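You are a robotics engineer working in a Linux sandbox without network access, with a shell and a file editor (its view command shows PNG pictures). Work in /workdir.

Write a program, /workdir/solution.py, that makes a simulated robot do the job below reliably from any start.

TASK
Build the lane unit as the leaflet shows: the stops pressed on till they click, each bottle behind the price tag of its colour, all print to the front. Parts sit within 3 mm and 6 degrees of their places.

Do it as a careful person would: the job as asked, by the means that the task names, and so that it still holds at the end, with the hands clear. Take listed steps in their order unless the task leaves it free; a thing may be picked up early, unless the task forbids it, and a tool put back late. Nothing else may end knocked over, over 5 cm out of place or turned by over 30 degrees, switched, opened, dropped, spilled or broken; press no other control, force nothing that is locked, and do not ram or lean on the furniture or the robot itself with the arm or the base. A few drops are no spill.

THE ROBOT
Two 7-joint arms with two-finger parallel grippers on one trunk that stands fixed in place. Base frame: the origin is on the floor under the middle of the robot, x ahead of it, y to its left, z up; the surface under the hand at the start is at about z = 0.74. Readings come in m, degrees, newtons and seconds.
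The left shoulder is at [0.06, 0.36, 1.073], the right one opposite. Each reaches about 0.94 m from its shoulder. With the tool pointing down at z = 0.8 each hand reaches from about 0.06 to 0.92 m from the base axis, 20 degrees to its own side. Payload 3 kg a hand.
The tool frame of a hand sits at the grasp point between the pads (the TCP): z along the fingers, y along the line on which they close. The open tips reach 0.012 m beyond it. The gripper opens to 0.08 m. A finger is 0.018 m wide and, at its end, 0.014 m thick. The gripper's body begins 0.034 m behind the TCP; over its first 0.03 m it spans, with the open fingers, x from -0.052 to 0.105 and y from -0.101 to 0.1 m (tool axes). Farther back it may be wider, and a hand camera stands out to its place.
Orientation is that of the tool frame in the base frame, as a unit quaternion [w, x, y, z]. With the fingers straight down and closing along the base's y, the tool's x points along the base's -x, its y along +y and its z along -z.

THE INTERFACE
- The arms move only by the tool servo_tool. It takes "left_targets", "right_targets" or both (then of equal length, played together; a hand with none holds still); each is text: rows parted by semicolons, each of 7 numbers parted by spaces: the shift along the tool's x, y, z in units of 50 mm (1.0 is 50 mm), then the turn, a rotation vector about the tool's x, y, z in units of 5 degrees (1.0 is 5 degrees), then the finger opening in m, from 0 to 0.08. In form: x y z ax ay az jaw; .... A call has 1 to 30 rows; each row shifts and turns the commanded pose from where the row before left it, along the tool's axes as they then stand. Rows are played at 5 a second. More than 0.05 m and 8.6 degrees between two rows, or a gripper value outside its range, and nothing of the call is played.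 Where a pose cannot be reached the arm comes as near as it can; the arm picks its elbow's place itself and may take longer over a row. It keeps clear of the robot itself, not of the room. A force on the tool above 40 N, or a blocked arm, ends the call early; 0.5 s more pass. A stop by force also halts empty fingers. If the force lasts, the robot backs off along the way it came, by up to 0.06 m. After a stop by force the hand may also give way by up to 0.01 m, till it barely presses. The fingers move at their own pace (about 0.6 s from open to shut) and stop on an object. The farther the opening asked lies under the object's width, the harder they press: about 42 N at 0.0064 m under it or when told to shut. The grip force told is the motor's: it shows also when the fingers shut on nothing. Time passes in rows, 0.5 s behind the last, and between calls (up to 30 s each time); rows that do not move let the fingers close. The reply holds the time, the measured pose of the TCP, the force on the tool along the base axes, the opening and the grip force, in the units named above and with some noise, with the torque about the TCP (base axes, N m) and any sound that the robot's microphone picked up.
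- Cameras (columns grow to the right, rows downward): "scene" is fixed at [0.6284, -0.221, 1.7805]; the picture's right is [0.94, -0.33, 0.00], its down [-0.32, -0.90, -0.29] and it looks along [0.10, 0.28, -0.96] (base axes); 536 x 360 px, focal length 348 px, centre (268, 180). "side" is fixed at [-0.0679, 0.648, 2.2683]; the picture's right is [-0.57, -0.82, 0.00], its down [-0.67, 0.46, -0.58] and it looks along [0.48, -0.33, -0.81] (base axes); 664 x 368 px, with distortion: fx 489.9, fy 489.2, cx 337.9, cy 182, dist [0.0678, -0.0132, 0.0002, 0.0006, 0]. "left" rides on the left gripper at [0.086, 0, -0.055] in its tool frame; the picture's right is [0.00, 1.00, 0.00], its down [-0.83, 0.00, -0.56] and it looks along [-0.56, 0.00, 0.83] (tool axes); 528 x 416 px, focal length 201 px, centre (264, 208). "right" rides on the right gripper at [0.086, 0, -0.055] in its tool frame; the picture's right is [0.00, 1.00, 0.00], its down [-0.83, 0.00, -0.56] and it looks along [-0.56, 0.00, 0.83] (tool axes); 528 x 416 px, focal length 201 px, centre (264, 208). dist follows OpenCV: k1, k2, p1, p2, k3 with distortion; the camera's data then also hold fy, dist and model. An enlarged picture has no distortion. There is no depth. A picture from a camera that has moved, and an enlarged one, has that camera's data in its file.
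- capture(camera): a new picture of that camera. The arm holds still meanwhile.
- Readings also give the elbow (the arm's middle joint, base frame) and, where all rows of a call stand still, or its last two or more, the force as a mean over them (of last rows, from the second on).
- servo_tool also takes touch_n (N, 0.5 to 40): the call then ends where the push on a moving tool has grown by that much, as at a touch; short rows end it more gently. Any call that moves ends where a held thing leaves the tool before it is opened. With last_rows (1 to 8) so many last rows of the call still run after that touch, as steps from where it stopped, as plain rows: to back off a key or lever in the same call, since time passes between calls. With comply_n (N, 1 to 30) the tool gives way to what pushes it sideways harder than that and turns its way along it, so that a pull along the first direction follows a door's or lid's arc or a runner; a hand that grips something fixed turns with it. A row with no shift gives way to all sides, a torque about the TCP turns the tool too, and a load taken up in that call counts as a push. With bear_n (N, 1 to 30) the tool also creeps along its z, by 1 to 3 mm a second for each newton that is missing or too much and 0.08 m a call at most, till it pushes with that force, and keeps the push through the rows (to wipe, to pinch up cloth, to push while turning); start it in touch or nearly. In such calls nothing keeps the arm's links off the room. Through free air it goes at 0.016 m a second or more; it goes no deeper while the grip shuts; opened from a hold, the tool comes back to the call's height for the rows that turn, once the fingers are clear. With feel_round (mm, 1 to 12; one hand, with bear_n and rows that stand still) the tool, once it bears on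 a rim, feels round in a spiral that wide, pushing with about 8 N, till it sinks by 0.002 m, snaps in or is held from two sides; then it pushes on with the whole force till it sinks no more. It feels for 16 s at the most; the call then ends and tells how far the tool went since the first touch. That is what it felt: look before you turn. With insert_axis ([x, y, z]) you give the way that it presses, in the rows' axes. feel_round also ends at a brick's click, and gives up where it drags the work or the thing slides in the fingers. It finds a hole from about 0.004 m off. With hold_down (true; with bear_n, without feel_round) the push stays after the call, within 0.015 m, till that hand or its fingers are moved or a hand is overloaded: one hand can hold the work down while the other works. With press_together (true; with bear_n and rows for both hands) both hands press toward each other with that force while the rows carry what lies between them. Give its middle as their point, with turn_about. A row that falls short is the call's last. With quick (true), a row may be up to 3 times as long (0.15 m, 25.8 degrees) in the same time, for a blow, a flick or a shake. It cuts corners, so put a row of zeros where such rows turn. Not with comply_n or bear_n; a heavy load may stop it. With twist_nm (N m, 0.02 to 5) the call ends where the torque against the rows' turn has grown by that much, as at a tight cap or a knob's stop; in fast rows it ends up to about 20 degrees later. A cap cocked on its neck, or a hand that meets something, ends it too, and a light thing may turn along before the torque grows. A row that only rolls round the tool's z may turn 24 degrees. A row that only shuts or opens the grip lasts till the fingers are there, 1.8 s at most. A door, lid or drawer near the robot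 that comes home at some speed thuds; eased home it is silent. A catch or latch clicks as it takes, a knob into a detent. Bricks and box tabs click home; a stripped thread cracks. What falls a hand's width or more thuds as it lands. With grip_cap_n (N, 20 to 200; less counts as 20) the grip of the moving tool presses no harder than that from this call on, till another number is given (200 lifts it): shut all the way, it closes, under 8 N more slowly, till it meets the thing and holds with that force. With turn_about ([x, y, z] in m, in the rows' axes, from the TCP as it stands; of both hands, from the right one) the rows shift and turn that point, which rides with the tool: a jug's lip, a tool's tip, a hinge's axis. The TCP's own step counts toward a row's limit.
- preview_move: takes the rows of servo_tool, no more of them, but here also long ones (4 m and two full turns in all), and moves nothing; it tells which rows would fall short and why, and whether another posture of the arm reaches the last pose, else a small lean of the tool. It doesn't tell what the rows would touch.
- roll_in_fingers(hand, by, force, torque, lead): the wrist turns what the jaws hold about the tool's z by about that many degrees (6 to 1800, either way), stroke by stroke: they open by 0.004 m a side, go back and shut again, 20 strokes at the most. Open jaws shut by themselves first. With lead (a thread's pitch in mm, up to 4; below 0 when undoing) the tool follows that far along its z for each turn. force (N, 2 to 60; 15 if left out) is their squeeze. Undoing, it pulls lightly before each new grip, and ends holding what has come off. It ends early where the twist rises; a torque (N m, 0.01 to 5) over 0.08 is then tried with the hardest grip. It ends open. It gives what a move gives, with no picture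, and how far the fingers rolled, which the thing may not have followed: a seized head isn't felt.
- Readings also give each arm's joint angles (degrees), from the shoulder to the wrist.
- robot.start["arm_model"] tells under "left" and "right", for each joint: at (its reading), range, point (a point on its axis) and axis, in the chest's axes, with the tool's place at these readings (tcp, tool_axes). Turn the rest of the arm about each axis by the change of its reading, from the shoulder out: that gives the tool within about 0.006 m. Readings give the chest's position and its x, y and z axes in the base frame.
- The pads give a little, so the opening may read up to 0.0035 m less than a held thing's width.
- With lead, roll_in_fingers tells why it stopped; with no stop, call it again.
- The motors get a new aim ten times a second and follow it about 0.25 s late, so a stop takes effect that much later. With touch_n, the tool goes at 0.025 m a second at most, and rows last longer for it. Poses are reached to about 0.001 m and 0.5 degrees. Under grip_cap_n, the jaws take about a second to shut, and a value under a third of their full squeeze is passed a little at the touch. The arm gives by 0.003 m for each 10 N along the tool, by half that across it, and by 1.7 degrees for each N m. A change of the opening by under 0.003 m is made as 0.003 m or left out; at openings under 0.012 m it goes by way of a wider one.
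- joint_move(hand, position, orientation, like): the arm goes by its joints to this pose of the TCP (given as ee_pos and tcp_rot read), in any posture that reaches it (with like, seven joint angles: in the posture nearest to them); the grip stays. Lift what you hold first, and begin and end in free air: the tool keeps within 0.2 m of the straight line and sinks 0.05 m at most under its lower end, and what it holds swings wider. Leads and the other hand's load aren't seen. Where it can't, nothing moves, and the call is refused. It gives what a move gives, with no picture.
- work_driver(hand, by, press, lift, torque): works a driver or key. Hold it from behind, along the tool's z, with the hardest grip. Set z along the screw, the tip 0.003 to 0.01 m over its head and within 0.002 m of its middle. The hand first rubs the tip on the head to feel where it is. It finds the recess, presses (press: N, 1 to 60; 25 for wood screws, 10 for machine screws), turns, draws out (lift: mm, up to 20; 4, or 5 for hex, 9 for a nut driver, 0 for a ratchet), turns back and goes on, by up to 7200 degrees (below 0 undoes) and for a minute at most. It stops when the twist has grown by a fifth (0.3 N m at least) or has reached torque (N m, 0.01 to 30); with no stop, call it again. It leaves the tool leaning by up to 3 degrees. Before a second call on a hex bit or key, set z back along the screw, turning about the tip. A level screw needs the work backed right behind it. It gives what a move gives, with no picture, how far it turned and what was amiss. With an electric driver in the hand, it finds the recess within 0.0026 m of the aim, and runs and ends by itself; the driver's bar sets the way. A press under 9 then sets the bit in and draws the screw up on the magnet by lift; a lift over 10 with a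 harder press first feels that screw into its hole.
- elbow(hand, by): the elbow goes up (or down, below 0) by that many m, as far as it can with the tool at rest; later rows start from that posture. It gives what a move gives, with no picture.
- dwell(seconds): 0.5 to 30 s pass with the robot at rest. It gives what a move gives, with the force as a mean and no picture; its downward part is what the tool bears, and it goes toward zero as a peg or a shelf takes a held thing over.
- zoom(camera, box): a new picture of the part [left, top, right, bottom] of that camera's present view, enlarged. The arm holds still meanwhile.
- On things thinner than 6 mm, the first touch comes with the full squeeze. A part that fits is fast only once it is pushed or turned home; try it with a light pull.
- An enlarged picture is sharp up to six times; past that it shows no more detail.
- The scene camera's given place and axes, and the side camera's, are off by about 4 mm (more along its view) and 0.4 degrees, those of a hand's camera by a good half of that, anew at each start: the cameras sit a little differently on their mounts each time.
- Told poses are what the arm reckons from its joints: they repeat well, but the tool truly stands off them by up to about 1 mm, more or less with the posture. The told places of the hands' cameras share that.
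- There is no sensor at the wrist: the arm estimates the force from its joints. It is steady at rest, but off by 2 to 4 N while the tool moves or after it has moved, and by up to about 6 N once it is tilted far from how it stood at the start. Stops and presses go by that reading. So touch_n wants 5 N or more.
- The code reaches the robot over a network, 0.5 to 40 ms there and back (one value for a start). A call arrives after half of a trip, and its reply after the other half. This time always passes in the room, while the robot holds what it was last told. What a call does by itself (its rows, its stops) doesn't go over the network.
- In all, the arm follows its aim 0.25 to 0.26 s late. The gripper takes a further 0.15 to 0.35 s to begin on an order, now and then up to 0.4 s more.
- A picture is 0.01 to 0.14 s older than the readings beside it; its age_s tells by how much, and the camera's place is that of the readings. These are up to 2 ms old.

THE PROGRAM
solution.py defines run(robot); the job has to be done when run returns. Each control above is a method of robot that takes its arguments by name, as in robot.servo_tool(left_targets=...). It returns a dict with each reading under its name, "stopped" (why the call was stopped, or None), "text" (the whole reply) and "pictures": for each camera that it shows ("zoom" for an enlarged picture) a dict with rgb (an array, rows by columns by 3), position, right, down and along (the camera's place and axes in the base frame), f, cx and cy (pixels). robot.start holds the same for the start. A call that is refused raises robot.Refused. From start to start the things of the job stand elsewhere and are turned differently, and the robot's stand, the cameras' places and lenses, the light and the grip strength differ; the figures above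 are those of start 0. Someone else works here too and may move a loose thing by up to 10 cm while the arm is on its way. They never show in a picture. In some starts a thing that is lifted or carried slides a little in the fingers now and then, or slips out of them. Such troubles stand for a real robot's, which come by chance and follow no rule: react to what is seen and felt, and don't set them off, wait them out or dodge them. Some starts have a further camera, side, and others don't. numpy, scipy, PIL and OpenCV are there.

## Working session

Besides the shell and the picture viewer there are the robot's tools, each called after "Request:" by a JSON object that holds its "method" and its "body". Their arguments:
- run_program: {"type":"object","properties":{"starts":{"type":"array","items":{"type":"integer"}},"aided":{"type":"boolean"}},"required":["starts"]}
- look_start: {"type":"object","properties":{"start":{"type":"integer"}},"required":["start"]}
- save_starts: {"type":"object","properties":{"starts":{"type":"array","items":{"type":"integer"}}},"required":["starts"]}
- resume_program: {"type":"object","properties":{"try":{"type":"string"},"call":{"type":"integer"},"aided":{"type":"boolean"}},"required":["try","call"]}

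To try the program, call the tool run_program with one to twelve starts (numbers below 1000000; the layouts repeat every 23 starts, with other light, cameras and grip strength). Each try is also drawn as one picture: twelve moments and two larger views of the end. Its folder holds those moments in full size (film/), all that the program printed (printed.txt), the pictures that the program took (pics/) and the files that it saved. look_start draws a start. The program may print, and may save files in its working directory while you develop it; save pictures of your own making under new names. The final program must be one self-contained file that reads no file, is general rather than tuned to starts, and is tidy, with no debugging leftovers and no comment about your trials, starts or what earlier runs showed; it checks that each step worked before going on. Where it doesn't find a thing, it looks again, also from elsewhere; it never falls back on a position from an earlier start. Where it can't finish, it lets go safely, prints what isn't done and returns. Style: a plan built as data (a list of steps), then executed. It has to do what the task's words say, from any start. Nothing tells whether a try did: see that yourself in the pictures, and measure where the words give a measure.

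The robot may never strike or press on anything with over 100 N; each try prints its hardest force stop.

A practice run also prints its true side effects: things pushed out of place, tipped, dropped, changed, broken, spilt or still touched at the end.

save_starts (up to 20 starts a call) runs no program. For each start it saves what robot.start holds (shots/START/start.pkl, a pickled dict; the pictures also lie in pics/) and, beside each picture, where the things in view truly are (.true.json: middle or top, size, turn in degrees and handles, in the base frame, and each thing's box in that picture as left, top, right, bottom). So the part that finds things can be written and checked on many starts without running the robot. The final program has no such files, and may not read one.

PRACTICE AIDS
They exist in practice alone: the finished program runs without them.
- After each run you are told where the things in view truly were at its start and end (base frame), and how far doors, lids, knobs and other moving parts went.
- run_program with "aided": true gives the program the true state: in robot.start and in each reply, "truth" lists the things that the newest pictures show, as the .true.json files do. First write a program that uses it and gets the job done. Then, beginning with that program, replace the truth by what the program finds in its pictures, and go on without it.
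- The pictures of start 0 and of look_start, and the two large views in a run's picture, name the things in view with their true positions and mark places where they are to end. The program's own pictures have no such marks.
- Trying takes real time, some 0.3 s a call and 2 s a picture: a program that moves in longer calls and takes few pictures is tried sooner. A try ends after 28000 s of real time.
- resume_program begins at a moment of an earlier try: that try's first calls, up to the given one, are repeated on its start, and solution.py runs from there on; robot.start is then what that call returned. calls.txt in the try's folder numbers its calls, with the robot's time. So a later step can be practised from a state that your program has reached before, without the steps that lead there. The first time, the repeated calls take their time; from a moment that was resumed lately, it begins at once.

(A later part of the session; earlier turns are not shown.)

```bash
cd /workdir && cat src/g_cell.py src/h_steps.py dev/hooks.py dev/offline.py dev/build.py dev/resume.py dev/lg
```

```text
# ---------------------------------------------------------------- handling

TABLE = 740.0


class Cell:
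    """Both arms at work on the scene."""

    def __init__(self, robot):
        self.arms = left, right = Arm(robot, "left"), Arm(robot, "right")
        left.other, right.other = right, left
        self.scene = Scene(TABLE)
        self.planner = Planner(self.scene, self.arms)

    def go(self, arm, goal):
        """Moves a hand over everything on the table; the other one makes way if it has to."""
        for last_try in (bool(arm.other.load), True):
            if distance(arm.pose, goal) < 2 and angle(arm.pose, goal) < 1:
                return
            try:
                return arm.follow(self.planner.way(arm, goal))
            except Blocked:
                if last_try:
                    raise
                arm.other.follow(self.planner.way(arm.other, arm.other.aside))

    def overview(self, arm):
        """Calibrates an arm's camera over the table and takes its first picture."""
        arm.jaw = 80
        home = shift(680, arm.side * 235, TABLE + 310) @ DOWN
        for lean in (0, 20, -15):
            arm.follow([raised(arm.pose, max(0, home[2, 3] - arm.pose[2, 3])), home @ turn(Y, lean)])
            arm.set_jaw(80)
            if arm.calibrate():
                break
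        picture = arm.look()
        spots = grid(200, 10) + [770, home[1, 3], TABLE]
        arm.table_tone = np.median(tones(picture.sample(picture.rgb, spots[picture.shows(spots)])), axis=0)
        picture.table_tone = arm.table_tone
        self.scene.find_top(picture)
        return picture

    def views(self, azimuth, across):
        """A picture from each free hand, of its own side of the table."""
        pictures = []
        for arm in self.arms:
            if not arm.load:
                self.go(arm, arm.viewing(np.array([760, arm.side * across, TABLE]), -arm.side * azimuth, 50, 400))
                pictures.append(arm.look())
        return pictures

    def survey(self):
        pictures = [self.overview(arm) for arm in self.arms] + self.views(55, 230)
        self.look_for([self.scene.base], pictures)
        self.scene.find_leaflet(pictures)
        self.look_for(self.scene.parts, pictures)

    def look_for(self, things, pictures=()):
        """Finds these things in the pictures at hand, or else in new ones from other sides."""
        pictures = list(pictures)
        for azimuth, across in ((None, None), (10, 170), (50, 200), (-15, 300), (80, 120), (20, 420)):
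            if azimuth is not None:
                pictures = pictures[-2:] + self.views(azimuth, across)
            for thing in things:
                if pictures and (thing.pose is None or not thing.faced):
                    self.scene.find(thing, pictures)
            if all(thing.pose is not None and thing.faced for thing in things):
                return True
        return False

    def watch(self, move, tool):
        target = self.scene.base.pose[:3, 3] * 0.4 + move.end.pose[:3, 3] * 0.6 + 25 * Z
        return self.planner.post(move.arm.other, target, tool, move.grasp.width + 8)

    def reach_for(self, thing, seat):
        """Brings a hand over a part and looks, till the part is where the plan has it; gives that move."""
        scene = self.scene
        for _ in range(5):
            if thing.pose is None and not self.look_for([thing]):
                raise Trouble("the part is nowhere to be seen")
            move, _ = self.planner.route(thing, scene.base.pose @ seat)
            if move is None:
                raise Trouble("no grasp suits the part")
            arm, tool, before = move.arm, move.start.pose @ move.grasp.pose, thing.pose
            post = self.watch(move, move.end.pose @ move.grasp.pose) if move.end.final else None
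            self.go(arm.other, post if post is not None and arm.side * (tool - post)[1, 3] > 280 else arm.other.aside)
            arm.jaw = move.start.rooms[move.grasp][1]
            self.go(arm, self.planner.aloft(arm, tool, max(tool[2, 3] + 45, TABLE + 130)))
            pictures = [arm.look()]
            near = [part for part in scene.parts if part.seat is None and part.pose is not None
                    and distance(part.pose, before) < 200 and (part is thing or not part.sunk)]
            for part in sorted(near, key=lambda part: part is thing):
                scene.check(part, pictures)
            if thing.pose is not None and distance(thing.pose, before) < 10 and angle(thing.pose, before) < 15:
                move = self.planner.direct(thing, self.planner.starts(thing), [move.end], [arm], [move.grasp])
                if move:
                    return move
        raise Trouble("the part does not stay where it is seen")

    def take(self, thing, move):
        arm, tool = move.arm, move.start.pose @ move.grasp.pose
        up = move.start.pose[:3, 2] if thing.sunk else Z
        arm.jaw = move.start.rooms[move.grasp][1]
        arm.follow([shift(45 * up) @ tool], 15)
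        arm.settle(shift(45 * up) @ tool, 1.5)
        if arm.feel(tool, 8):
            raise Trouble("the hand met something on its way down")
        arm.settle(tool, 0.7, tries=3)
        arm.set_jaw(0)
        if not max(move.grasp.width - 4, 2) < arm.opening < move.grasp.width + 2.5:
            raise Trouble("the fingers did not close on the part")
        arm.load, arm.grip, thing.sunk = thing, inv(move.grasp.pose), 0
        arm.follow([shift(45 * up) @ arm.pose], 10)

    def let_go(self, move):
        arm = move.arm
        arm.load = None
        arm.set_jaw(move.end.rooms[move.grasp][1])
        arm.follow([raised(arm.pose, 25), self.planner.aloft(arm, arm.pose, arm.pose[2, 3] + 70)], 15)

    def set_down(self, thing, move):
        arm, tool = move.arm, move.end.pose @ move.grasp.pose
        self.go(arm, raised(tool, 20))
        arm.feel(raised(tool, -3), 5)
        self.let_go(move)
        thing.pose = self.scene.on_table(thing, np.eye(4), yaw_of(move.end.pose), thing.middle)

    def measure(self, arm):
        """Looks with both hands at the held part over the base; tells whether the base is still there."""
        scene, thing = self.scene, arm.load
        arm.rest()
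        part = apply(thing.pose, thing.shape.corners)
        under = np.vstack([part * [1, 1, 0] + [dx, dy, TABLE] for dx, dy in product((-35, 35), repeat=2)])
        pictures = [arm.look(np.vstack([part, under])),
                    arm.other.look(np.vstack([part, apply(scene.base.pose, BASE.shape.corners)]))]
        thing.pose = arm.pose @ arm.grip
        freedoms = scene.register(pictures)
        if freedoms:
            scene.in_hand(thing, pictures, freedoms)
            arm.grip = inv(arm.pose) @ thing.pose
        return bool(freedoms)

    def find_base(self):
        self.scene.base.pose = None
        if not self.look_for([self.scene.base]):
            raise Trouble("the base is nowhere to be seen")

    def build_in(self, thing, move, seat):
        arm, scene, rim = move.arm, self.scene, thing.kind.rim
        if angle(move.end.pose, scene.base.pose @ seat) > 90:
            seat = seat @ turn(Z, 180)
        foot = thing.shape.corners[thing.shape.corners[:, 2] < 1]

        def tool(height):
            return raised(scene.base.pose @ seat, height) @ inv(arm.grip)

        def height():
            return apply(inv(scene.base.pose @ seat) @ thing.pose, foot)[:, 2].mean()

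        def stray():
            return np.abs(apply(inv(scene.base.pose @ seat) @ thing.pose, foot) - foot)[:, :2].max()

        def line_up():
            for _ in range(5):
                if stray() > 12 or height() > rim + 40:
                    self.go(arm, tool(rim + 35))
                    self.go(arm.other, self.watch(move, tool(0)))
                    if arm.feel(tool(rim + 10), 8):
                        arm.follow([raised(arm.pose, 8)])
                if not self.measure(arm):
                    arm.follow([self.planner.aloft(arm, arm.pose, arm.pose[2, 3] + 90)], 15)
                    self.find_base()
                    continue
                near = stray() < 2.5 and height() < rim + 16
                arm.follow([tool(max(height(), rim + 6))], 15)
                if not arm.feel(tool(rim + 3), 8) and near:
                    return arm.settle(tool(rim + 3), 0.3, stray, 8)
            raise Trouble("the part cannot be lined up with its place")

        arm.clicked = False
        for _ in range(4):
            line_up()
            arm.feel(tool(-5), 6)
            if height() > 2.5:
                arm.play(np.zeros((5, 6)), bear_n=8, feel_round=3, insert_axis=list(-arm.pose[2, :3]))
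                arm.feel(tool(-5), 6)
            for force in (26, 33):
                if thing.kind is STOP and height() < 7 and not arm.clicked:
                    arm.press(force)
            if arm.clicked if thing.kind is STOP else height() < 2.5:
                thing.seat = seat
                return self.let_go(move)
            arm.follow([raised(arm.pose, rim + 8 - height())], 10)
        raise Trouble("the part does not go into its place")

    def put_away(self, arm):
        """Stands a held part on a clear place of the table."""
        thing, grasp = arm.load, Grasp(inv(arm.grip), round(arm.opening), 0.0)
        for poses in self.planner.free_poses(thing):
            stands = [Stand(pose, (16,), final=False) for pose in poses]
            moves = [self.planner.direct(thing, [stand], [stand], [arm], [grasp]) for stand in stands]
            if any(moves):
                return self.set_down(thing, min(filter(None, moves), key=lambda move: move.price))
        raise Trouble("there is no place to put the part down")

    def recover(self):
        for arm in self.arms:
            if arm.pose[2, 3] < TABLE + 200:
                if not arm.load:
                    arm.set_jaw(max(arm.jaw, arm.opening + 6))
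                arm.play(arm.rows([arm.pose, self.planner.aloft(arm, arm.pose, arm.pose[2, 3] + 70)], 15))
            if arm.load:
                self.put_away(arm)


# ---------------------------------------------------------------- the job

@dataclass(eq=False)
class Step:
    stage: int               # the leaflet's picture; steps of one stage may come in any order
    name: str
    kind: Kind
    colour: str
    seat: np.ndarray
    price: float = 0.0       # a higher one lets other steps of the stage go first
    part: Thing = None
    failures: int = 0


def make_plan():
    lanes = list(zip(LANES, LANES.values(), ("green", "yellow", "orange")))
    return [*(Step(2, f"{lane} stop", STOP, "black", shift(8.6, y, FLOOR)) for lane, y, _ in lanes),
            *(Step(3, f"{slot} divider", DIVIDER, "white", shift(13.2, y, FLOOR)) for slot, y in SLOTS.items()),
            *(Step(4, f"{colour} price tag", TAG, colour, shift(-67, y, FLOOR), 10 * (y == 0)) for _, y, colour in lanes),
            Step(5, "front fence", FENCE, "pale blue", shift(-41, 0, FLOOR)),
            *(Step(6, f"{colour} bottle", BOTTLE, colour, shift(-21, y, FLOOR), 10 * (y == 0)) for _, y, colour in lanes),
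            Step(7, "back board", BOARD, "teal", shift(67.5, 0, FLOOR))]


def cheapest(cell, plan, steps):
    """Of these steps, the one that is easiest now, with the part for it."""
    scene, options = cell.scene, []
    for step, part in product(steps, scene.parts):
        if part.kind is step.kind and part.colour == step.colour and part.seat is None:
            price = np.inf if part.pose is None else cell.planner.route(part, scene.base.pose @ step.seat)[1]
            options.append((min(price, 500) + 100 * step.failures + step.price, step, part))
    return min(options, key=lambda option: option[0])[1:]


def do_step(cell, step, part):
    for _ in range(4):
        move = cell.reach_for(part, step.seat)
        cell.take(part, move)
        if move.end.final:
            cell.build_in(part, move, step.seat)
            step.part = part
            return
        cell.set_down(part, move)
    raise Trouble("the part cannot be turned the right way")


def execute(cell, plan):
    while True:
        steps = [step for step in plan if step.part is None and step.failures < 3]
        if not steps:
            return
        if cell.scene.base.pose is None:
            cell.find_base()
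        step, part = cheapest(cell, plan, [step for step in steps if step.stage == steps[0].stage])
        try:
            do_step(cell, step, part)
        except Trouble as trouble:
            print(f"{step.name}: {trouble}")
            step.failures += 1
            if sum(s.failures for s in plan) > 3:
                return
            cell.recover()


def run(robot):
    cell, plan = Cell(robot), make_plan()
    cell.survey()
    execute(cell, plan)
    for arm in cell.arms:
        cell.go(arm, arm.aside)


# ================= dev hooks
import time as _time, traceback as _tb, pickle as _pk
_LOG=[None]; _T0=_time.time(); _N=[0]; _CELL=[None]
_NAMES={BASE:'base',STOP:'stop',DIVIDER:'divider',TAG:'tag',FENCE:'fence',BOARD:'board',BOTTLE:'bottle',LEAFLET:'leaflet'}
def log(*a):
    if _LOG[0] is None: _LOG[0]=open('log.txt','w')
    print(f'[{_N[0]}]',*a,file=_LOG[0],flush=True)
def _f(v,n=1): return '('+' '.join(f'{x:.{n}f}' for x in np.ravel(v))+')'
def _p(T): return 'None' if T is None else _f(T[:3,3])+_f(rotvec(T))
class _Robot:
    def __init__(s,r): s._r=r; s.start=r.start; s.Refused=r.Refused; s.truth={}
    def __getattr__(s,n):
        def f(**k):
            _N[0]+=1
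            r=getattr(s._r,n)(**k)
            if 'truth' in r: s.truth=r['truth']
            if n=='servo_tool':
                h='left' if 'left_targets' in k else 'right'
                ex=[l for l in r['text'].split('\n') if l and not l.split(':')[0].endswith(('ee_pos','tcp_rot','force','torque','opening','angles','elbow','position','axes','time',"tool's z of"))]
                opt={a:b for a,b in k.items() if not a.endswith('targets') and a!='insert_axis'}
                log('   ',h[0],f"t={r['time']}",k[h+'_targets'].count(';')+1,opt or '',_f(np.array(r[h+'_ee_pos'])*1000),'F',_f(r[h+'_ft_force']),'op',round(r[h+'_opening']*1000,1),' | '.join(x.split('; the commanded')[0].replace('the force on the tool changed by as much as was asked','TOUCH') for x in ex))
            return r
        return f
def _draw(p,things):
    im=np.clip(255*(p.rgb/255)**0.75,0,255).astype(np.uint8); im=cv2.resize(im,None,fx=1.5,fy=1.5,interpolation=cv2.INTER_CUBIC)
    for t in things:
        P,n,T,sp=outline(p,t,t.pose,[o for o in things if o is not t])
        for q,d,l in zip(P,T,sp):
            u=p.pixels(np.array([q-d*l*.2,q+d*l*.2]))*1.5-.5
            cv2.line(im,tuple((u[0]*16).astype(int)),tuple((u[1]*16).astype(int)),(255,0,255),1,cv2.LINE_AA,4)
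    return im[::-1,::-1]
def _save(tag,pics):
    ims=[_draw(p,_CELL[0].scene.known()) for p in pics]
    cv2.imwrite(f'o{_N[0]:03d}_{tag}.jpg',np.ascontiguousarray(np.hstack(ims)[...,::-1]),[1,88])
def _wrap(cls,name,after=None,before=None):
    o=getattr(cls,name)
    def f(self,*a,**k):
        c=before(self,*a,**k) if before else None
        r=o(self,*a,**k)
        if after: after(self,r,c,*a,**k)
        return r
    setattr(cls,name,f)
def _nm(t): return _NAMES[t.kind]+'/'+t.colour
def _snap(S,pics):
    al=[S.base,S.leaflet]+S.parts
    return dict(things=[(t.pose,t.seat,t.sunk,t.faced) for t in al],top=S.top,
        pics=[dict(n=p.n,pose=p.pose,tool=p.tool,tone=p.table_tone,hands=p.hs) for p in pics])
def _dump(tag,S,pics,thing=None):
    d=_snap(S,pics); d['thing']=None if thing is None else ([S.base,S.leaflet]+S.parts).index(thing)
    _pk.dump(d,open(f's{_N[0]:03d}_{tag}.pkl','wb'))
def _lk(s,r,c,*a): r.n=_N[0]; r.hs=[(round(x.opening),x.pose) for x in (s,s.other)]
_wrap(Arm,'look',_lk)
_wrap(Arm,'calibrate',lambda s,r,c:log('calib',s.name,r,_p(inv(MOUNT)@s.mount)))
_wrap(Cell,'__init__',lambda s,r,c,*a:_CELL.__setitem__(0,s))
def _sup(S,t,pics):
    if t.pose is None: return 'LOST'
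    m,l=support(pics,t,S.known(t)); a,b=edge_support(pics,t,S.known(t)); return f'sup {m/max(l,1):.2f} e {a/max(b,1):.2f} len {l/t.shape.extent:.1f}'
_wrap(Scene,'find',lambda s,r,c,t,p,*a:log('find',_nm(t),f'{r:.2f}',_p(t.pose),'' if t.faced else 'UNFACED'),lambda s,t,p,*a:_dump('find',s,p,t))
_wrap(Scene,'find_leaflet',lambda s,r,c,p:log('leaflet',round(r),_p(s.leaflet.pose)))
_wrap(Cell,'look_for',lambda s,r,c,t,p=():_save('survey',p) if len(t)>3 and p else None)
_wrap(Scene,'check',lambda s,r,c,t,p:(log('check',_nm(t),_sup(s,t,p),'moved',_p(None if t.pose is None else inv(c)@t.pose)),_save('check',p)),lambda s,t,p:(_dump('check',s,p,t),t.pose)[1])
_wrap(Scene,'register',lambda s,r,c,p:log('register',bool(r),_sup(s,s.base,p),_p(s.base.pose),[_f(f.change,2) for f in (r or [])[1:]]),lambda s,p:_dump('reg',s,p,next((a.load for a in _CELL[0].arms if a.load),None)))
_wrap(Scene,'in_hand',lambda s,r,c,t,p,f:(log('in_hand',_nm(t),_sup(s,t,p),'slid',_p(inv(p[0].tool)@t.pose@inv(c)@p[0].tool),'on base',_p(inv(s.base.pose)@t.pose)),_save('hand',p)),lambda s,t,p,f:t.pose)
def _tk(s,t,m):
    g=m.grasp.pose; q=lambda T:f"lean{np.degrees(np.arccos(min(1,-T[2,2]))):.0f} r{m.arm.posture(T)[0]:.0f} q{m.arm.posture(T)[1]:.0f}"
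    log('TAKE',_nm(t),m.arm.name,f'{m.price:.0f}',_f(g[:3,3],0),'w',m.grasp.width,q(m.start.pose@g),'->',q(m.end.pose@g),'final' if m.end.final else 'via')
_wrap(Cell,'take',None,_tk)
def _fl(s,r,c,*a,**k):
    S=_CELL[0].scene
    if s.load and S.base.pose is not None: log('  felt',r,'part on base',_p(inv(S.base.pose)@s.load.pose),'from',c)
_wrap(Arm,'feel',_fl,lambda s,*a,**k:_p(inv(_CELL[0].scene.base.pose)@s.load.pose) if s.load and _CELL[0].scene.base.pose is not None else None)
_do=do_step; _PLAN=[None]
def _state():
    c=_CELL[0]; S=c.scene; al=[S.base,S.leaflet]+S.parts; st=c.arms[0].robot.start
    st={k:st[k] for k in ('arm_model','chest position')}|dict(pictures={a.name:{k:(v if k!='rgb' else v.shape) for k,v in st['pictures'][a.name].items()} for a in c.arms})
    return dict(start=st,things=[(t.pose,t.seat,t.sunk,t.faced) for t in al],top=S.top,racks={al.index(t):v[1] for t,v in S.racks.items()},
      arms=[dict(mount=a.mount,told_mount=a.told_mount,table_tone=a.table_tone,jaw=a.jaw) for a in c.arms],
      plan=[(None if s.part is None else al.index(s.part)) for s in _PLAN[0]],n=_N[0])
def _restore(c,plan,d):
    S=c.scene; al=[S.base,S.leaflet]+S.parts; S.top=d['top']
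    for k,T in d['racks'].items():
        t=al[k]; t.pose,t.sunk=T,t.kind.rack-RACK_FLOOR; S.note_rack(t)
    for t,v in zip(al,d['things']): t.pose,t.seat,t.sunk,t.faced=v
    for a,v in zip(c.arms,d['arms']): a.__dict__.update(v)
    for s,k in zip(plan,d['plan']): s.part=None if k is None else al[k]
    _N[0]=d['n']
_mp=make_plan
def make_plan():
    _PLAN[0]=_mp(); return _PLAN[0]
def do_step(cell,step,*a):
    _pk.dump(_state(),open(f'state{_N[0]:03d}.pkl','wb'))
    log('=====',step.name,f'{_time.time()-_T0:.0f}s')
    try: return _do(cell,step,*a)
    except Trouble as e:
        log('TROUBLE',step.name,e); raise
_STATE=None
_sv=Cell.survey
def _survey(s):
    if _STATE is None: return _sv(s)
    _restore(s,_PLAN[0],_STATE)
Cell.survey=_survey
_run=run
def run(robot):
    r=_Robot(robot)
    if _STATE:
        r.start=dict(r.start)|_STATE['start']
        for v in r.start['pictures'].values(): v['rgb']=np.zeros(v['rgb'],np.uint8)
    try: _run(r)
    except Exception:
        log(_tb.format_exc()); print(_tb.format_exc()[-700:])
    log('END',f'{_time.time()-_T0:.0f}s')
import sys,pickle,time,json; sys.path.insert(0,'/workdir/dev')
from prog import *
import prog
a=np.radians(34.22)
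MOUNT=shift(86,0,-55); MOUNT[:3,:3]=np.array([[0,1,0],[-np.cos(a),0,-np.sin(a)],[-np.sin(a),0,np.cos(a)]]).T
def draw(p,things,S=2,col=(255,0,255),gamma=0.8,rot=True):
    im=cv2.resize(np.clip(255*(p.rgb/255)**gamma,0,255).astype(np.uint8),None,fx=S,fy=S,interpolation=cv2.INTER_CUBIC)
    for t in things:
        if t.pose is None: continue
        P,n,T,sp=outline(p,t,t.pose,[o for o in things if o is not t and o.pose is not None])
        if not len(P): continue
        for q,d,l in zip(P,T,sp):
            u=p.pixels(np.array([q-d*l*.25,q+d*l*.25]))*S-.5
            cv2.line(im,tuple((u[0]*16).astype(int)),tuple((u[1]*16).astype(int)),col,1,cv2.LINE_AA,4)
    return im[::-1,::-1] if rot else im
def sheet(ims,cols,out='/tmp/m.png'):
    h=max(i.shape[0] for i in ims); w=max(i.shape[1] for i in ims)
    ims=[np.pad(i,((0,h-i.shape[0]),(0,w-i.shape[1]),(0,0))) for i in ims]
    while len(ims)%cols: ims.append(ims[0]*0)
    cv2.imwrite(out,np.ascontiguousarray(np.vstack([np.hstack(ims[i:i+cols]) for i in range(0,len(ims),cols)])[...,::-1]))
NAMES={BASE:'base',STOP:'stop',DIVIDER:'divider',TAG:'tag',FENCE:'fence',BOARD:'board',BOTTLE:'bottle',LEAFLET:'leaflet'}
def err(t,truth):
    if t.pose is None: return 'NONE'
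    c=[x for x in truth if NAMES[t.kind] in x['name']]
    if not c: return f'{t.pose[:3,3].round(0)} yaw {yaw_of(t.pose):.1f}'
    x=min(c,key=lambda x:np.linalg.norm(np.array(x['centre'])*1000-t.middle))
    d=t.middle-np.array(x['centre'])*1000; dy=(yaw_of(t.pose)-x['yaw']-90+180)%360-180
    return f"{d.round(1)} "+(f"dyaw {dy:.1f}" if not x['tilt'] else f"lying up={t.pose[2,2]:.0f}")

import glob as _g
from PIL import Image as _I
def load(path):
    """scene, pictures, thing from a snapshot"""
    d=pickle.load(open(path,'rb')); folder=path.rsplit('/',1)[0]
    S=Scene(740.0); al=[S.base,S.leaflet]+S.parts; S.top=d['top']
    for t,v in zip(al,d['things']): t.pose,t.seat,t.sunk,t.faced=v[:4]
    pics=[]
    for p in d['pics']:
        calls=[int(l.split()[0]) for l in open(folder+'/calls.txt') if l.split()[-1] in ('zoom','capture')]
        files=sorted((x for x in _g.glob(folder+'/pics/*.png') if '/000_' not in x),key=lambda x:int(x.rsplit('/',1)[1].split('_')[0]))
        f=files[calls.index(p['n'])-len(calls)]
        j=json.load(open(f[:-4]+'.json')); j['rgb']=np.array(_I.open(f).convert('RGB'))
        q=Picture(j,p['pose'],[(hand_shape(o),T) for o,T in p['hands']],p['tone']); q.tool=p['tool']; pics.append(q)
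    return S,pics,None if d['thing'] is None else al[d['thing']]
def f_(v,n=1): return '('+' '.join(f'{x:.{n}f}' for x in np.ravel(v))+')'
def p_(T): return 'None' if T is None else f_(T[:3,3])+f_(rotvec(T))
import glob,sys
parts=[open(f).read() for f in sorted(glob.glob('/workdir/src/[a-z]_*.py'))]
src=''.join(parts)
open('/workdir/dev/prog.py','w').write(src)
if len(sys.argv)>1:
    extra=''.join(open(f).read() for f in sys.argv[1:] if f!='final')
    open('/workdir/solution.py','w').write(src+extra)
print(len(src.split('\n')),'lines')
import sys,base64,subprocess
d=open(sys.argv[1],'rb').read()
open('/tmp/_res.py','w').write(f"import base64\n_STATE=_pk.loads(base64.b64decode({base64.b64encode(d)!r}))\n")
subprocess.run(['python3','/workdir/dev/build.py','/workdir/dev/hooks.py','/tmp/_res.py',*sys.argv[2:]])
#!/bin/bash
# lg RUN [from to]: log without plain moves, or the full log between two calls
d=$(ls -d /workdir/runs/$1* | head -1)
if [ -z "$2" ]; then grep -v '^\[[0-9]*\]     [lr] t=' $d/log.txt | cut -c1-${W:-190}
else awk -v a=$2 -v b=$3 '{n=substr($1,2)+0} n>=a && n<=b' $d/log.txt | sed 's/stopped in row \([0-9]*\) ([a-z]* hand): the force on the tool changed.*as fa[^|]*/TOUCH\1/' | cut -c1-${W:-260}; fi
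```

View /workdir/start0/pics/000_scene.png

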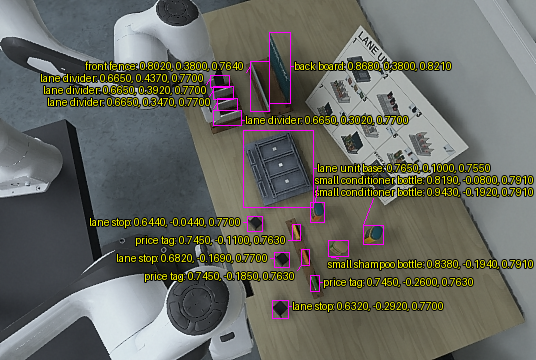

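```bash
cd /workdir && ls runs; ls runs/012_start1 | head -30; W=170 dev/lg 012_start1 | head -150
```

```text
003_start0
004_start0
005_start0
006_start0
007_start0
008_start23
008_start24
008_start25
008_start28
008_start29
008_start35
009_start0
010_start1
010_start2
011_start1
012_start1
012_start2
012_start3
012_start4
012_start5
012_start6
013_start1
calls.txt
film
film.png
log.txt
o012_survey.jpg
o015_check.jpg
o028_hand.jpg
o045_check.jpg
o057_hand.jpg
o062_hand.jpg
o079_check.jpg
o094_check.jpg
o096_check.jpg
o108_hand.jpg
o125_check.jpg
o137_hand.jpg
o153_check.jpg
o165_hand.jpg
o180_check.jpg
o192_hand.jpg
o210_check.jpg
o222_hand.jpg
o240_check.jpg
o252_hand.jpg
o257_hand.jpg
o268_check.jpg
o277_hand.jpg
o286_check.jpg
o300_check.jpg
o311_hand.jpg
[3] calib left True (1.1 -1.7 0.5)(0.2 0.1 -0.0)
[7] calib right True (1.8 -0.4 -4.1)(-0.1 0.1 -0.0)
[12] find base/slate 0.60 (764.7 0.4 740.0)(0.1 0.1 0.1) 
[12] leaflet 1616 (926.9 -47.4 740.0)(-0.2 -0.0 -7.7)
[12] find board/teal 0.65 (867.3 281.2 745.2)(-0.0 -0.0 -0.0) 
[12] find fence/pale blue 0.86 (801.7 281.0 745.6)(0.0 -0.0 0.3) 
[12] find bottle/orange 0.47 (854.6 -252.3 741.1)(-0.0 -0.0 -11.5) 
[12] find bottle/yellow 0.44 (836.1 -320.0 741.1)(-0.0 -0.0 5.5) 
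[12] find bottle/green 0.46 (801.4 -176.1 740.6)(-0.0 -0.0 21.0) 
[12] find tag/orange 0.58 (745.4 -284.4 746.0)(0.0 0.0 1.0) 
[12] find tag/yellow 0.59 (745.1 -210.0 746.3)(0.0 0.0 0.7) 
[12] find tag/green 0.64 (745.6 -359.3 745.8)(-0.0 0.0 -0.5) 
[12] find stop/black 0.64 (664.5 -172.5 754.9)(-22.4 -88.0 -22.4) 
[12] find stop/black 0.53 (628.4 -284.1 739.7)(0.0 -0.0 23.4) 
[12] find stop/black 0.53 (592.6 -345.1 739.6)(0.0 0.0 43.4) 
[12] find divider/white 0.82 (663.9 338.7 747.1)(0.0 0.0 0.0) 
[12] find divider/white 0.78 (663.9 293.8 747.1)(-0.0 0.0 0.0) 
[12] find divider/white 0.77 (664.0 248.6 746.8)(-0.0 0.0 0.2) 
[12] find divider/white 0.68 (664.3 202.8 746.1)(0.0 0.0 0.1) 
[12] ===== right stop 128s
[15] check stop/black sup 0.75 e 0.89 len 6.6 moved (-0.6 1.8 -0.1)(0.4 -0.0 0.0)
[15] check stop/black sup 0.67 e 0.76 len 6.9 moved (-0.0 -0.2 -0.3)(-0.0 -0.0 0.6)
[15] check stop/black sup 0.86 e 0.93 len 5.2 moved (0.1 -0.6 -0.6)(0.0 -0.0 0.2)
[15] TAKE stop/black right 0 (-13 0 54) w 34 lean5 r463 q-17 -> lean5 r663 q24 final
[25]   felt False part on base (9.0 -56.0 33.6)(-0.3 0.2 -0.1) from (9.1 -56.7 56.4)(-0.0 -0.3 -0.1)
[28] register True sup 0.71 e 0.77 len 15.6 (764.0 0.2 740.1)(0.1 0.0 0.0) ['(-0.00 0.01 0.01 0.05 0.17 0.09)', '(-1.16 -0.94 -0.24 0.05 0.07 0.03)']
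[28] in_hand stop/black sup 0.52 e 0.72 len 7.9 slid (0.8 0.0 -1.3)(0.1 -0.6 0.2) on base (9.0 -55.6 34.2)(-0.4 -0.3 -0.2)
[30]   felt False part on base (9.8 -56.2 26.2)(0.1 -0.1 0.2) from (8.3 -56.4 34.0)(0.2 -0.1 -0.2)
[39]   felt True part on base (9.4 -56.4 15.6)(0.1 -0.2 0.4) from (8.2 -55.9 25.6)(0.1 -0.1 0.4)
[40]   felt True part on base (9.9 -55.9 14.3)(0.3 -0.7 -0.1) from (9.4 -56.4 15.6)(0.1 -0.2 0.4)
[42] ===== middle stop 176s
[45] check stop/black sup 0.80 e 0.90 len 4.7 moved (-0.2 2.1 0.3)(-0.5 -0.0 0.0)
[45] check stop/black sup 0.90 e 0.96 len 5.2 moved (1.3 0.5 -0.6)(0.0 -0.0 0.7)
[45] TAKE stop/black right 4 (-13 0 57) w 34 lean15 r411 q-51 -> lean15 r659 q31 final
[54]   felt False part on base (8.4 0.0 31.7)(0.3 0.0 0.0) from (8.5 0.9 58.3)(-0.2 -0.2 -0.0)
[57] register True sup 0.70 e 0.77 len 14.5 (764.1 0.3 740.3)(-0.0 -0.0 -0.0) ['(0.00 0.01 0.02 -0.13 0.09 0.03)', '(-0.87 -0.50 -0.70 0.07 -0.02 0.07)']
[57] in_hand stop/black sup 0.37 e 0.59 len 7.9 slid (2.4 0.1 -2.1)(0.5 -0.9 0.6) on base (6.1 -0.3 33.1)(0.1 -0.8 -0.6)
[59]   felt False part on base (8.8 -0.1 25.3)(0.1 0.1 -0.3) from (8.2 -0.7 33.1)(-0.3 -0.2 0.3)
[62] register True sup 0.71 e 0.78 len 13.7 (764.0 0.2 740.4)(-0.1 -0.0 -0.0) ['(-0.00 0.00 0.01 -0.10 0.05 0.05)', '(-0.50 -0.60 -0.75 0.06 -0.07 0.07)']
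[62] in_hand stop/black sup 0.30 e 0.49 len 8.0 slid (0.2 -0.0 -0.2)(0.1 -0.2 -0.2) on base (8.8 -0.1 25.4)(0.0 -0.1 0.0)
[64]   felt False part on base (9.1 -0.5 26.2)(0.0 -0.1 -0.1) from (8.3 0.5 28.4)(0.0 -0.0 -0.1)
[73]   felt True part on base (8.1 0.1 15.3)(-0.3 0.2 -0.1) from (8.2 -0.5 25.6)(-0.2 0.3 -0.1)
[74]   felt True part on base (8.9 -0.0 14.0)(0.4 -0.4 0.1) from (8.1 0.1 15.3)(-0.3 0.2 -0.1)
[76] ===== left stop 215s
[79] check bottle/green sup 0.62 e 0.60 len 8.0 moved (1.9 -2.3 -0.5)(-0.0 0.0 -4.0)
[79] check stop/black sup 0.91 e 0.90 len 7.1 moved (0.0 -3.5 -0.8)(0.2 -0.0 0.0)
[79] TAKE stop/black right 10 (10 0 15) w 30 lean30 r497 q65 -> lean45 r658 q35 via
[89]   felt True part on base (-143.6 -160.1 3.0)(-2.5 -14.8 -19.8) from (-144.5 -159.4 22.9)(-2.5 -14.7 -19.7)
[94] check bottle/green sup 0.60 e 0.55 len 8.3 moved (1.4 -1.8 -0.2)(-0.0 0.0 -2.8)
[94] check stop/black sup 0.84 e 0.92 len 5.2 moved (12.9 -0.9 -0.7)(0.0 -0.0 0.4)
[96] check bottle/green sup 0.59 e 0.54 len 7.7 moved (-0.2 1.1 -0.2)(-0.0 0.0 1.2)
[96] check stop/black sup 0.82 e 0.94 len 5.2 moved (-0.2 0.6 -0.3)(0.0 -0.0 -0.2)
[96] TAKE stop/black right 8 (-13 0 54) w 34 lean25 r456 q52 -> lean25 r667 q39 final
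[105]   felt False part on base (10.0 55.5 31.9)(-0.1 -0.4 -0.1) from (9.2 56.2 58.4)(0.2 0.2 -0.0)
[108] register True sup 0.66 e 0.74 len 11.6 (764.3 -0.0 739.9)(-0.1 -0.0 -0.0) ['(-0.01 0.01 -0.00 -0.00 0.14 0.09)', '(-0.32 -0.77 -0.06 0.01 -0.09 0.07)']
[108] in_hand stop/black sup 0.45 e 0.65 len 7.4 slid (1.1 -0.1 -1.9)(0.5 -0.7 0.3) on base (8.6 55.0 33.5)(-0.3 -1.0 -0.5)
[110]   felt False part on base (8.3 55.8 25.9)(-0.3 0.1 -0.1) from (8.1 55.6 33.5)(0.2 0.3 -0.1)
[119]   felt True part on base (9.0 56.3 15.5)(0.1 -0.0 -0.1) from (9.0 55.7 25.1)(0.2 -0.0 -0.1)
[120]   felt True part on base (9.3 55.5 14.0)(0.0 -0.5 -0.3) from (9.0 56.3 15.5)(0.1 -0.0 -0.1)
[122] ===== left divider 266s
[125] check divider/white sup 0.90 e 0.99 len 3.0 moved (-0.0 -0.5 -0.0)(0.0 -0.0 0.1)
[125] TAKE divider/white left 2 (12 0 38) w 4 lean10 r504 q2 -> lean10 r666 q22 final
[134]   felt False part on base (13.3 84.5 40.0)(0.0 -0.2 -0.0) from (13.0 83.1 64.4)(0.0 -0.2 -0.0)
[137] register True sup 0.68 e 0.73 len 16.1 (764.6 0.8 740.3)(-0.0 -0.1 0.1) ['(0.01 -0.01 0.01 -0.10 -0.13 0.07)', '(-1.17 0.23 0.11 -0.01 0.30 -0.10)']
[137] in_hand divider/white sup 0.74 e 0.81 len 6.2 slid (-0.5 -0.0 0.7)(0.0 -0.1 0.0) on base (13.9 83.9 39.2)(-0.1 -0.2 -0.1)
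[139]   felt False part on base (12.3 84.3 33.0)(-0.4 0.2 -0.1) from (13.8 84.0 39.0)(0.5 0.1 -0.2)
[148]   felt True part on base (13.6 83.6 14.1)(-0.1 -0.0 -0.1) from (12.3 84.4 32.7)(0.4 0.1 0.4)
[150] ===== middle left divider 299s
[153] check divider/white sup 0.88 e 0.97 len 3.0 moved (-0.4 -0.4 -0.0)(0.0 0.0 0.2)
[153] TAKE divider/white left 3 (12 0 43) w 4 lean20 r481 q8 -> lean20 r662 q29 final
[162]   felt False part on base (13.1 27.7 39.4)(-0.2 0.1 -0.0) from (13.9 27.6 66.1)(0.1 -0.3 -0.1)
[165] register True sup 0.65 e 0.71 len 13.6 (764.7 1.1 740.1)(0.0 -0.1 0.0) ['(0.00 -0.01 -0.00 -0.14 -0.08 0.01)', '(-1.01 0.35 0.20 -0.01 0.23 -0.03)']
[165] in_hand divider/white sup 0.79 e 0.89 len 6.1 slid (-0.7 -0.0 0.9)(0.1 -0.3 0.0) on base (14.0 27.7 38.9)(-0.3 -0.1 0.0)
[167]   felt False part on base (12.9 28.2 32.8)(0.2 0.1 -0.0) from (12.9 27.8 39.6)(-0.3 -0.2 -0.0)
[175]   felt True part on base (13.2 27.6 14.3)(-0.3 -0.1 -0.0) from (13.2 27.8 33.2)(0.2 0.1 -0.0)
[177] ===== middle right divider 330s
[180] check divider/white sup 0.89 e 0.99 len 3.0 moved (-0.4 -0.2 0.0)(0.0 -0.0 0.0)
[180] TAKE divider/white left 7 (12 0 43) w 4 lean25 r478 q15 -> lean25 r678 q35 final
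[189]   felt False part on base (13.0 -28.0 40.6)(-0.0 0.0 -0.0) from (12.4 -28.4 65.7)(-0.0 0.0 -0.0)
[192] register True sup 0.62 e 0.70 len 11.4 (764.8 1.1 740.2)(0.1 -0.1 0.1) ['(0.01 -0.00 0.00 0.10 -0.20 0.08)', '(-0.40 -0.25 0.01 -0.05 0.13 -0.05)']
[192] in_hand divider/white sup 0.81 e 0.93 len 6.0 slid (0.2 -0.0 0.4)(0.2 -0.3 0.0) on base (13.1 -27.8 39.6)(-0.3 -0.4 -0.2)
[194]   felt False part on base (13.3 -28.7 32.9)(0.1 -0.2 0.2) from (12.8 -27.7 40.0)(0.2 -0.1 -0.2)
[203]   felt True part on base (13.2 -28.2 23.0)(-0.0 0.3 0.2) from (12.5 -28.7 32.8)(-0.3 0.3 0.3)
[205]   felt True part on base (12.4 -28.4 14.0)(-0.2 -0.1 0.3) from (12.4 -28.2 14.0)(-0.2 -0.1 0.4)
[207] ===== right divider 372s
[210] check divider/white sup 0.92 e 0.99 len 2.8 moved (0.7 0.1 0.0)(0.0 0.0 0.1)
[210] TAKE divider/white left 23 (12 0 43) w 4 lean35 r477 q25 -> lean35 r692 q45 final
[219]   felt False part on base (13.8 -84.0 39.9)(0.1 -0.1 0.2) from (15.1 -83.7 63.8)(0.1 -0.1 0.2)
[222] register True sup 0.55 e 0.62 len 9.0 (764.7 1.3 740.6)(0.1 -0.1 0.1) ['(0.00 0.00 0.01 0.11 -0.04 0.08)', '(0.14 -0.18 -0.47 -0.06 0.05 -0.06)']
[222] in_hand divider/white sup 0.83 e 0.91 len 5.9 slid (1.1 -0.0 -0.9)(0.3 -0.0 0.0) on base (12.4 -84.3 40.1)(-0.2 -0.1 0.1)
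[224]   felt False part on base (13.5 -83.4 32.9)(0.3 0.1 -0.3) from (12.3 -84.6 39.9)(-0.1 -0.0 -0.0)
[233]   felt True part on base (13.3 -83.4 27.6)(-0.0 0.2 0.0) from (13.8 -83.8 32.6)(-0.3 0.2 0.1)
[235]   felt True part on base (12.4 -84.6 13.8)(-0.4 -0.1 -0.3) from (11.9 -84.4 13.9)(-0.4 -0.1 -0.3)
[237] ===== orange price tag 416s
[240] check bottle/orange sup 0.55 e 0.51 len 8.4 moved (2.3 1.7 -0.7)(0.0 -0.0 0.9)
[240] check bottle/yellow sup 0.63 e 0.55 len 6.4 moved (1.6 -1.2 -0.5)(0.0 -0.0 -0.3)
[240] check bottle/green sup 0.62 e 0.58 len 8.0 moved (-2.2 3.2 -0.3)(0.0 -0.0 7.4)
[240] check tag/orange sup 0.57 e 0.70 len 8.4 moved (-0.4 -0.4 0.3)(0.0 0.0 -1.1)
[240] TAKE tag/orange right 1 (0 0 28) w 44 lean0 r608 q6 -> lean0 r625 q25 final
[249]   felt False part on base (-66.8 -56.2 32.4)(0.0 0.2 -0.1) from (-66.4 -55.8 57.0)(0.3 -0.3 -0.1)
[252] register True sup 0.55 e 0.58 len 9.6 (762.3 0.2 739.9)(0.2 -0.1 -0.0) ['(-0.01 -0.03 0.01 0.20 0.10 -0.02)', '(0.87 -0.34 -3.74 0.26 -0.12 -0.02)']
[252] in_hand tag/orange sup 0.61 e 0.48 len 10.0 slid (-3.1 -0.1 2.7)(-0.1 3.3 -0.4) on base (-63.0 -54.9 30.8)(0.0 3.5 0.5)
[254]   felt False part on base (-66.7 -56.8 24.5)(0.2 0.2 -0.0) from (-67.2 -56.0 30.8)(-0.3 -0.2 -0.1)
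[257] register True sup 0.59 e 0.60 len 9.1 (764.3 0.9 740.2)(0.2 -0.2 0.2) ['(0.00 -0.03 0.04 0.06 0.07 -0.00)', '(0.30 0.74 -4.07 0.13 -0.08 -0.16)']
[257] in_hand tag/orange sup 0.66 e 0.53 len 9.2 slid (0.6 -0.0 -0.4)(-0.2 0.0 -0.3) on base (-69.3 -56.6 24.7)(0.4 0.3 0.1)
[259]   felt False part on base (-67.2 -55.1 24.6)(0.1 -0.4 0.0) from (-66.8 -56.2 28.3)(-0.1 0.0 0.0)
[263]   felt True part on base (-65.7 -56.5 12.4)(0.3 0.3 0.0) from (-66.8 -56.2 25.0)(-0.1 0.0 0.0)
[265] ===== green price tag 446s
[268] check bottle/orange sup 0.53 e 0.55 len 4.6 moved (0.1 0.1 -0.2)(-0.0 -0.0 -2.5)
[268] check bottle/yellow sup 0.68 e 0.65 len 7.0 moved (0.2 1.0 -0.5)(-0.0 -0.0 -0.8)
[268] check bottle/green sup 0.68 e 0.70 len 8.4 moved (0.6 0.9 -0.4)(0.0 -0.0 -0.6)
[268] check tag/green sup 0.72 e 0.75 len 8.4 moved (-0.3 -0.6 -0.1)(0.0 -0.0 0.8)
[268] TAKE tag/green right 3 (0 0 28) w 44 lean5 r588 q-0 -> lean5 r664 q34 final
[274]   felt False part on base (-66.8 55.1 31.7)(0.1 -0.1 -0.2) from (-65.7 57.5 57.9)(0.1 -0.1 -0.2)
[277] register True sup 0.47 e 0.52 len 7.9 (764.9 0.3 740.0)(0.2 -0.2 0.2) ['(-0.01 -0.03 0.03 -0.08 0.18 -0.07)', '(0.85 0.95 -4.39 -0.02 -0.27 -0.07)']
[277] in_hand tag/green sup 0.63 e 0.51 len 13.6 slid (-1.1 0.1 1.0)(-0.2 2.4 0.3) on base (-67.6 56.1 30.9)(0.2 2.4 -0.4)
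[279]   felt False part on base (-66.3 56.1 25.2)(-0.2 -0.1 0.0) from (-66.9 55.8 31.2)(-0.1 0.5 0.1)
[281]   felt True part on base (-66.4 56.1 13.4)(0.1 -0.1 -0.1) from (-66.8 55.8 25.0)(-0.2 -0.1 0.0)
[283] ===== yellow price tag 473s
[286] check bottle/orange sup 0.66 e 0.67 len 7.8 moved (1.8 -2.1 -0.6)(-0.0 -0.0 -0.7)
[286] check bottle/yellow sup 0.66 e 0.69 len 7.3 moved (1.2 -2.9 -0.6)(-0.0 -0.0 0.8)
[286] check bottle/green sup 0.63 e 0.59 len 8.0 moved (-0.2 -2.7 -0.1)(-0.0 -0.0 -5.7)
[286] check tag/yellow sup 0.73 e 0.72 len 8.4 moved (-0.4 -0.0 0.2)(-0.0 0.0 -0.5)
[286] TAKE tag/yellow right 2 (0 0 28) w 44 lean15 r577 q14 -> lean15 r470 q42 via
[295]   felt True part on base (-145.0 -198.9 1.9)(-0.2 -0.0 -20.4) from (-145.2 -199.3 21.3)(-0.3 0.1 -20.4)
[300] check bottle/green sup 0.70 e 0.69 len 8.4 moved (0.5 1.5 -0.0)(0.0 0.0 6.6)
[300] check tag/yellow sup 0.81 e 0.89 len 6.1 moved (0.2 0.2 -0.1)(0.0 0.0 -0.3)
[300] TAKE tag/yellow right 3 (0 0 32) w 7 lean0 r505 q-54 -> lean0 r648 q-61 final
[308]   felt False part on base (-66.6 0.3 31.6)(0.4 0.2 -0.3) from (-67.4 0.7 57.9)(-0.2 -0.0 0.2)
[311] register True sup 0.55 e 0.61 len 8.4 (764.4 0.0 740.0)(0.2 -0.2 -0.1) ['(-0.01 -0.00 0.01 -0.03 0.00 -0.07)', '(-1.68 -0.45 -0.76 -0.08 -0.10 0.21)']
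[311] in_hand tag/yellow sup 0.86 e 0.83 len 6.2 slid (1.3 -0.1 -0.1)(-0.0 -0.3 0.1) on base (-66.4 -1.0 31.8)(0.7 0.1 -0.0)
[313]   felt False part on base (-66.8 0.7 25.0)(-0.1 -0.2 -0.1) from (-66.4 -0.6 31.5)(-0.1 -0.2 0.4)
[319]   felt True part on base (-66.6 -0.3 13.8)(-0.0 -0.1 -0.1) from (-66.8 0.1 24.4)(0.4 0.1 -0.2)
[321] ===== front fence 518s
[324] check fence/pale blue sup 0.95 e 0.97 len 4.0 moved (0.1 -1.1 -0.0)(0.0 0.0 -0.3)
[324] TAKE fence/pale blue left 24 (0 78 27) w 4 lean55 r694 q72 -> lean55 r451 q88 via
[333]   felt True part on base (-143.4 39.2 -0.1)(-0.3 0.2 20.1) from (-145.4 39.6 21.4)(-0.5 0.2 19.7)
[338] check fence/pale blue sup 0.92 e 0.94 len 4.0 moved (0.0 1.7 -0.1)(0.0 -0.0 0.1)
[338] TAKE fence/pale blue left 10 (0 0 34) w 4 lean5 r552 q-42 -> lean5 r663 q-63 final
[349]   felt False part on base (-41.3 0.1 34.4)(-0.0 0.0 0.2) from (-41.7 -0.8 58.2)(-0.0 0.0 0.2)
[352] register True sup 0.58 e 0.57 len 8.9 (764.5 1.0 740.3)(0.1 -0.2 -0.3) ['(0.01 0.00 0.01 0.05 0.20 -0.11)', '(0.58 -0.12 -1.25 -0.04 0.13 0.14)']
[352] in_hand fence/pale blue sup 0.81 e 0.94 len 5.1 slid (-1.1 -0.0 -0.7)(-0.2 0.6 -0.2) on base (-41.2 -1.9 35.5)(0.5 -0.1 0.5)
[354]   felt False part on base (-41.3 0.3 26.9)(-0.2 0.1 0.0) from (-40.3 -0.5 35.3)(0.2 0.2 0.0)
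[357]   felt True part on base (-41.4 -0.7 14.1)(0.3 -0.1 0.0) from (-41.0 0.0 26.9)(-0.2 0.1 0.0)
[359] ===== orange bottle 577s
[362] check bottle/yellow sup 0.70 e 0.66 len 7.2 moved (-2.2 0.4 -0.6)(-0.0 -0.0 -0.8)
[362] check bottle/green sup 0.69 e 0.62 len 4.7 moved (-2.8 -0.2 -0.1)(0.0 0.0 -2.3)
[362] check bottle/orange sup 0.67 e 0.59 len 8.2 moved (-2.0 0.0 -0.3)(-0.0 -0.0 1.3)
[362] TAKE bottle/orange right 2 (0 0 90) w 38 lean20 r659 q24 -> lean20 r603 q29 final
[372]   felt False part on base (-20.0 -56.5 83.6)(0.0 -0.3 -0.3) from (-20.9 -54.8 108.9)(-0.2 0.1 0.3)
```

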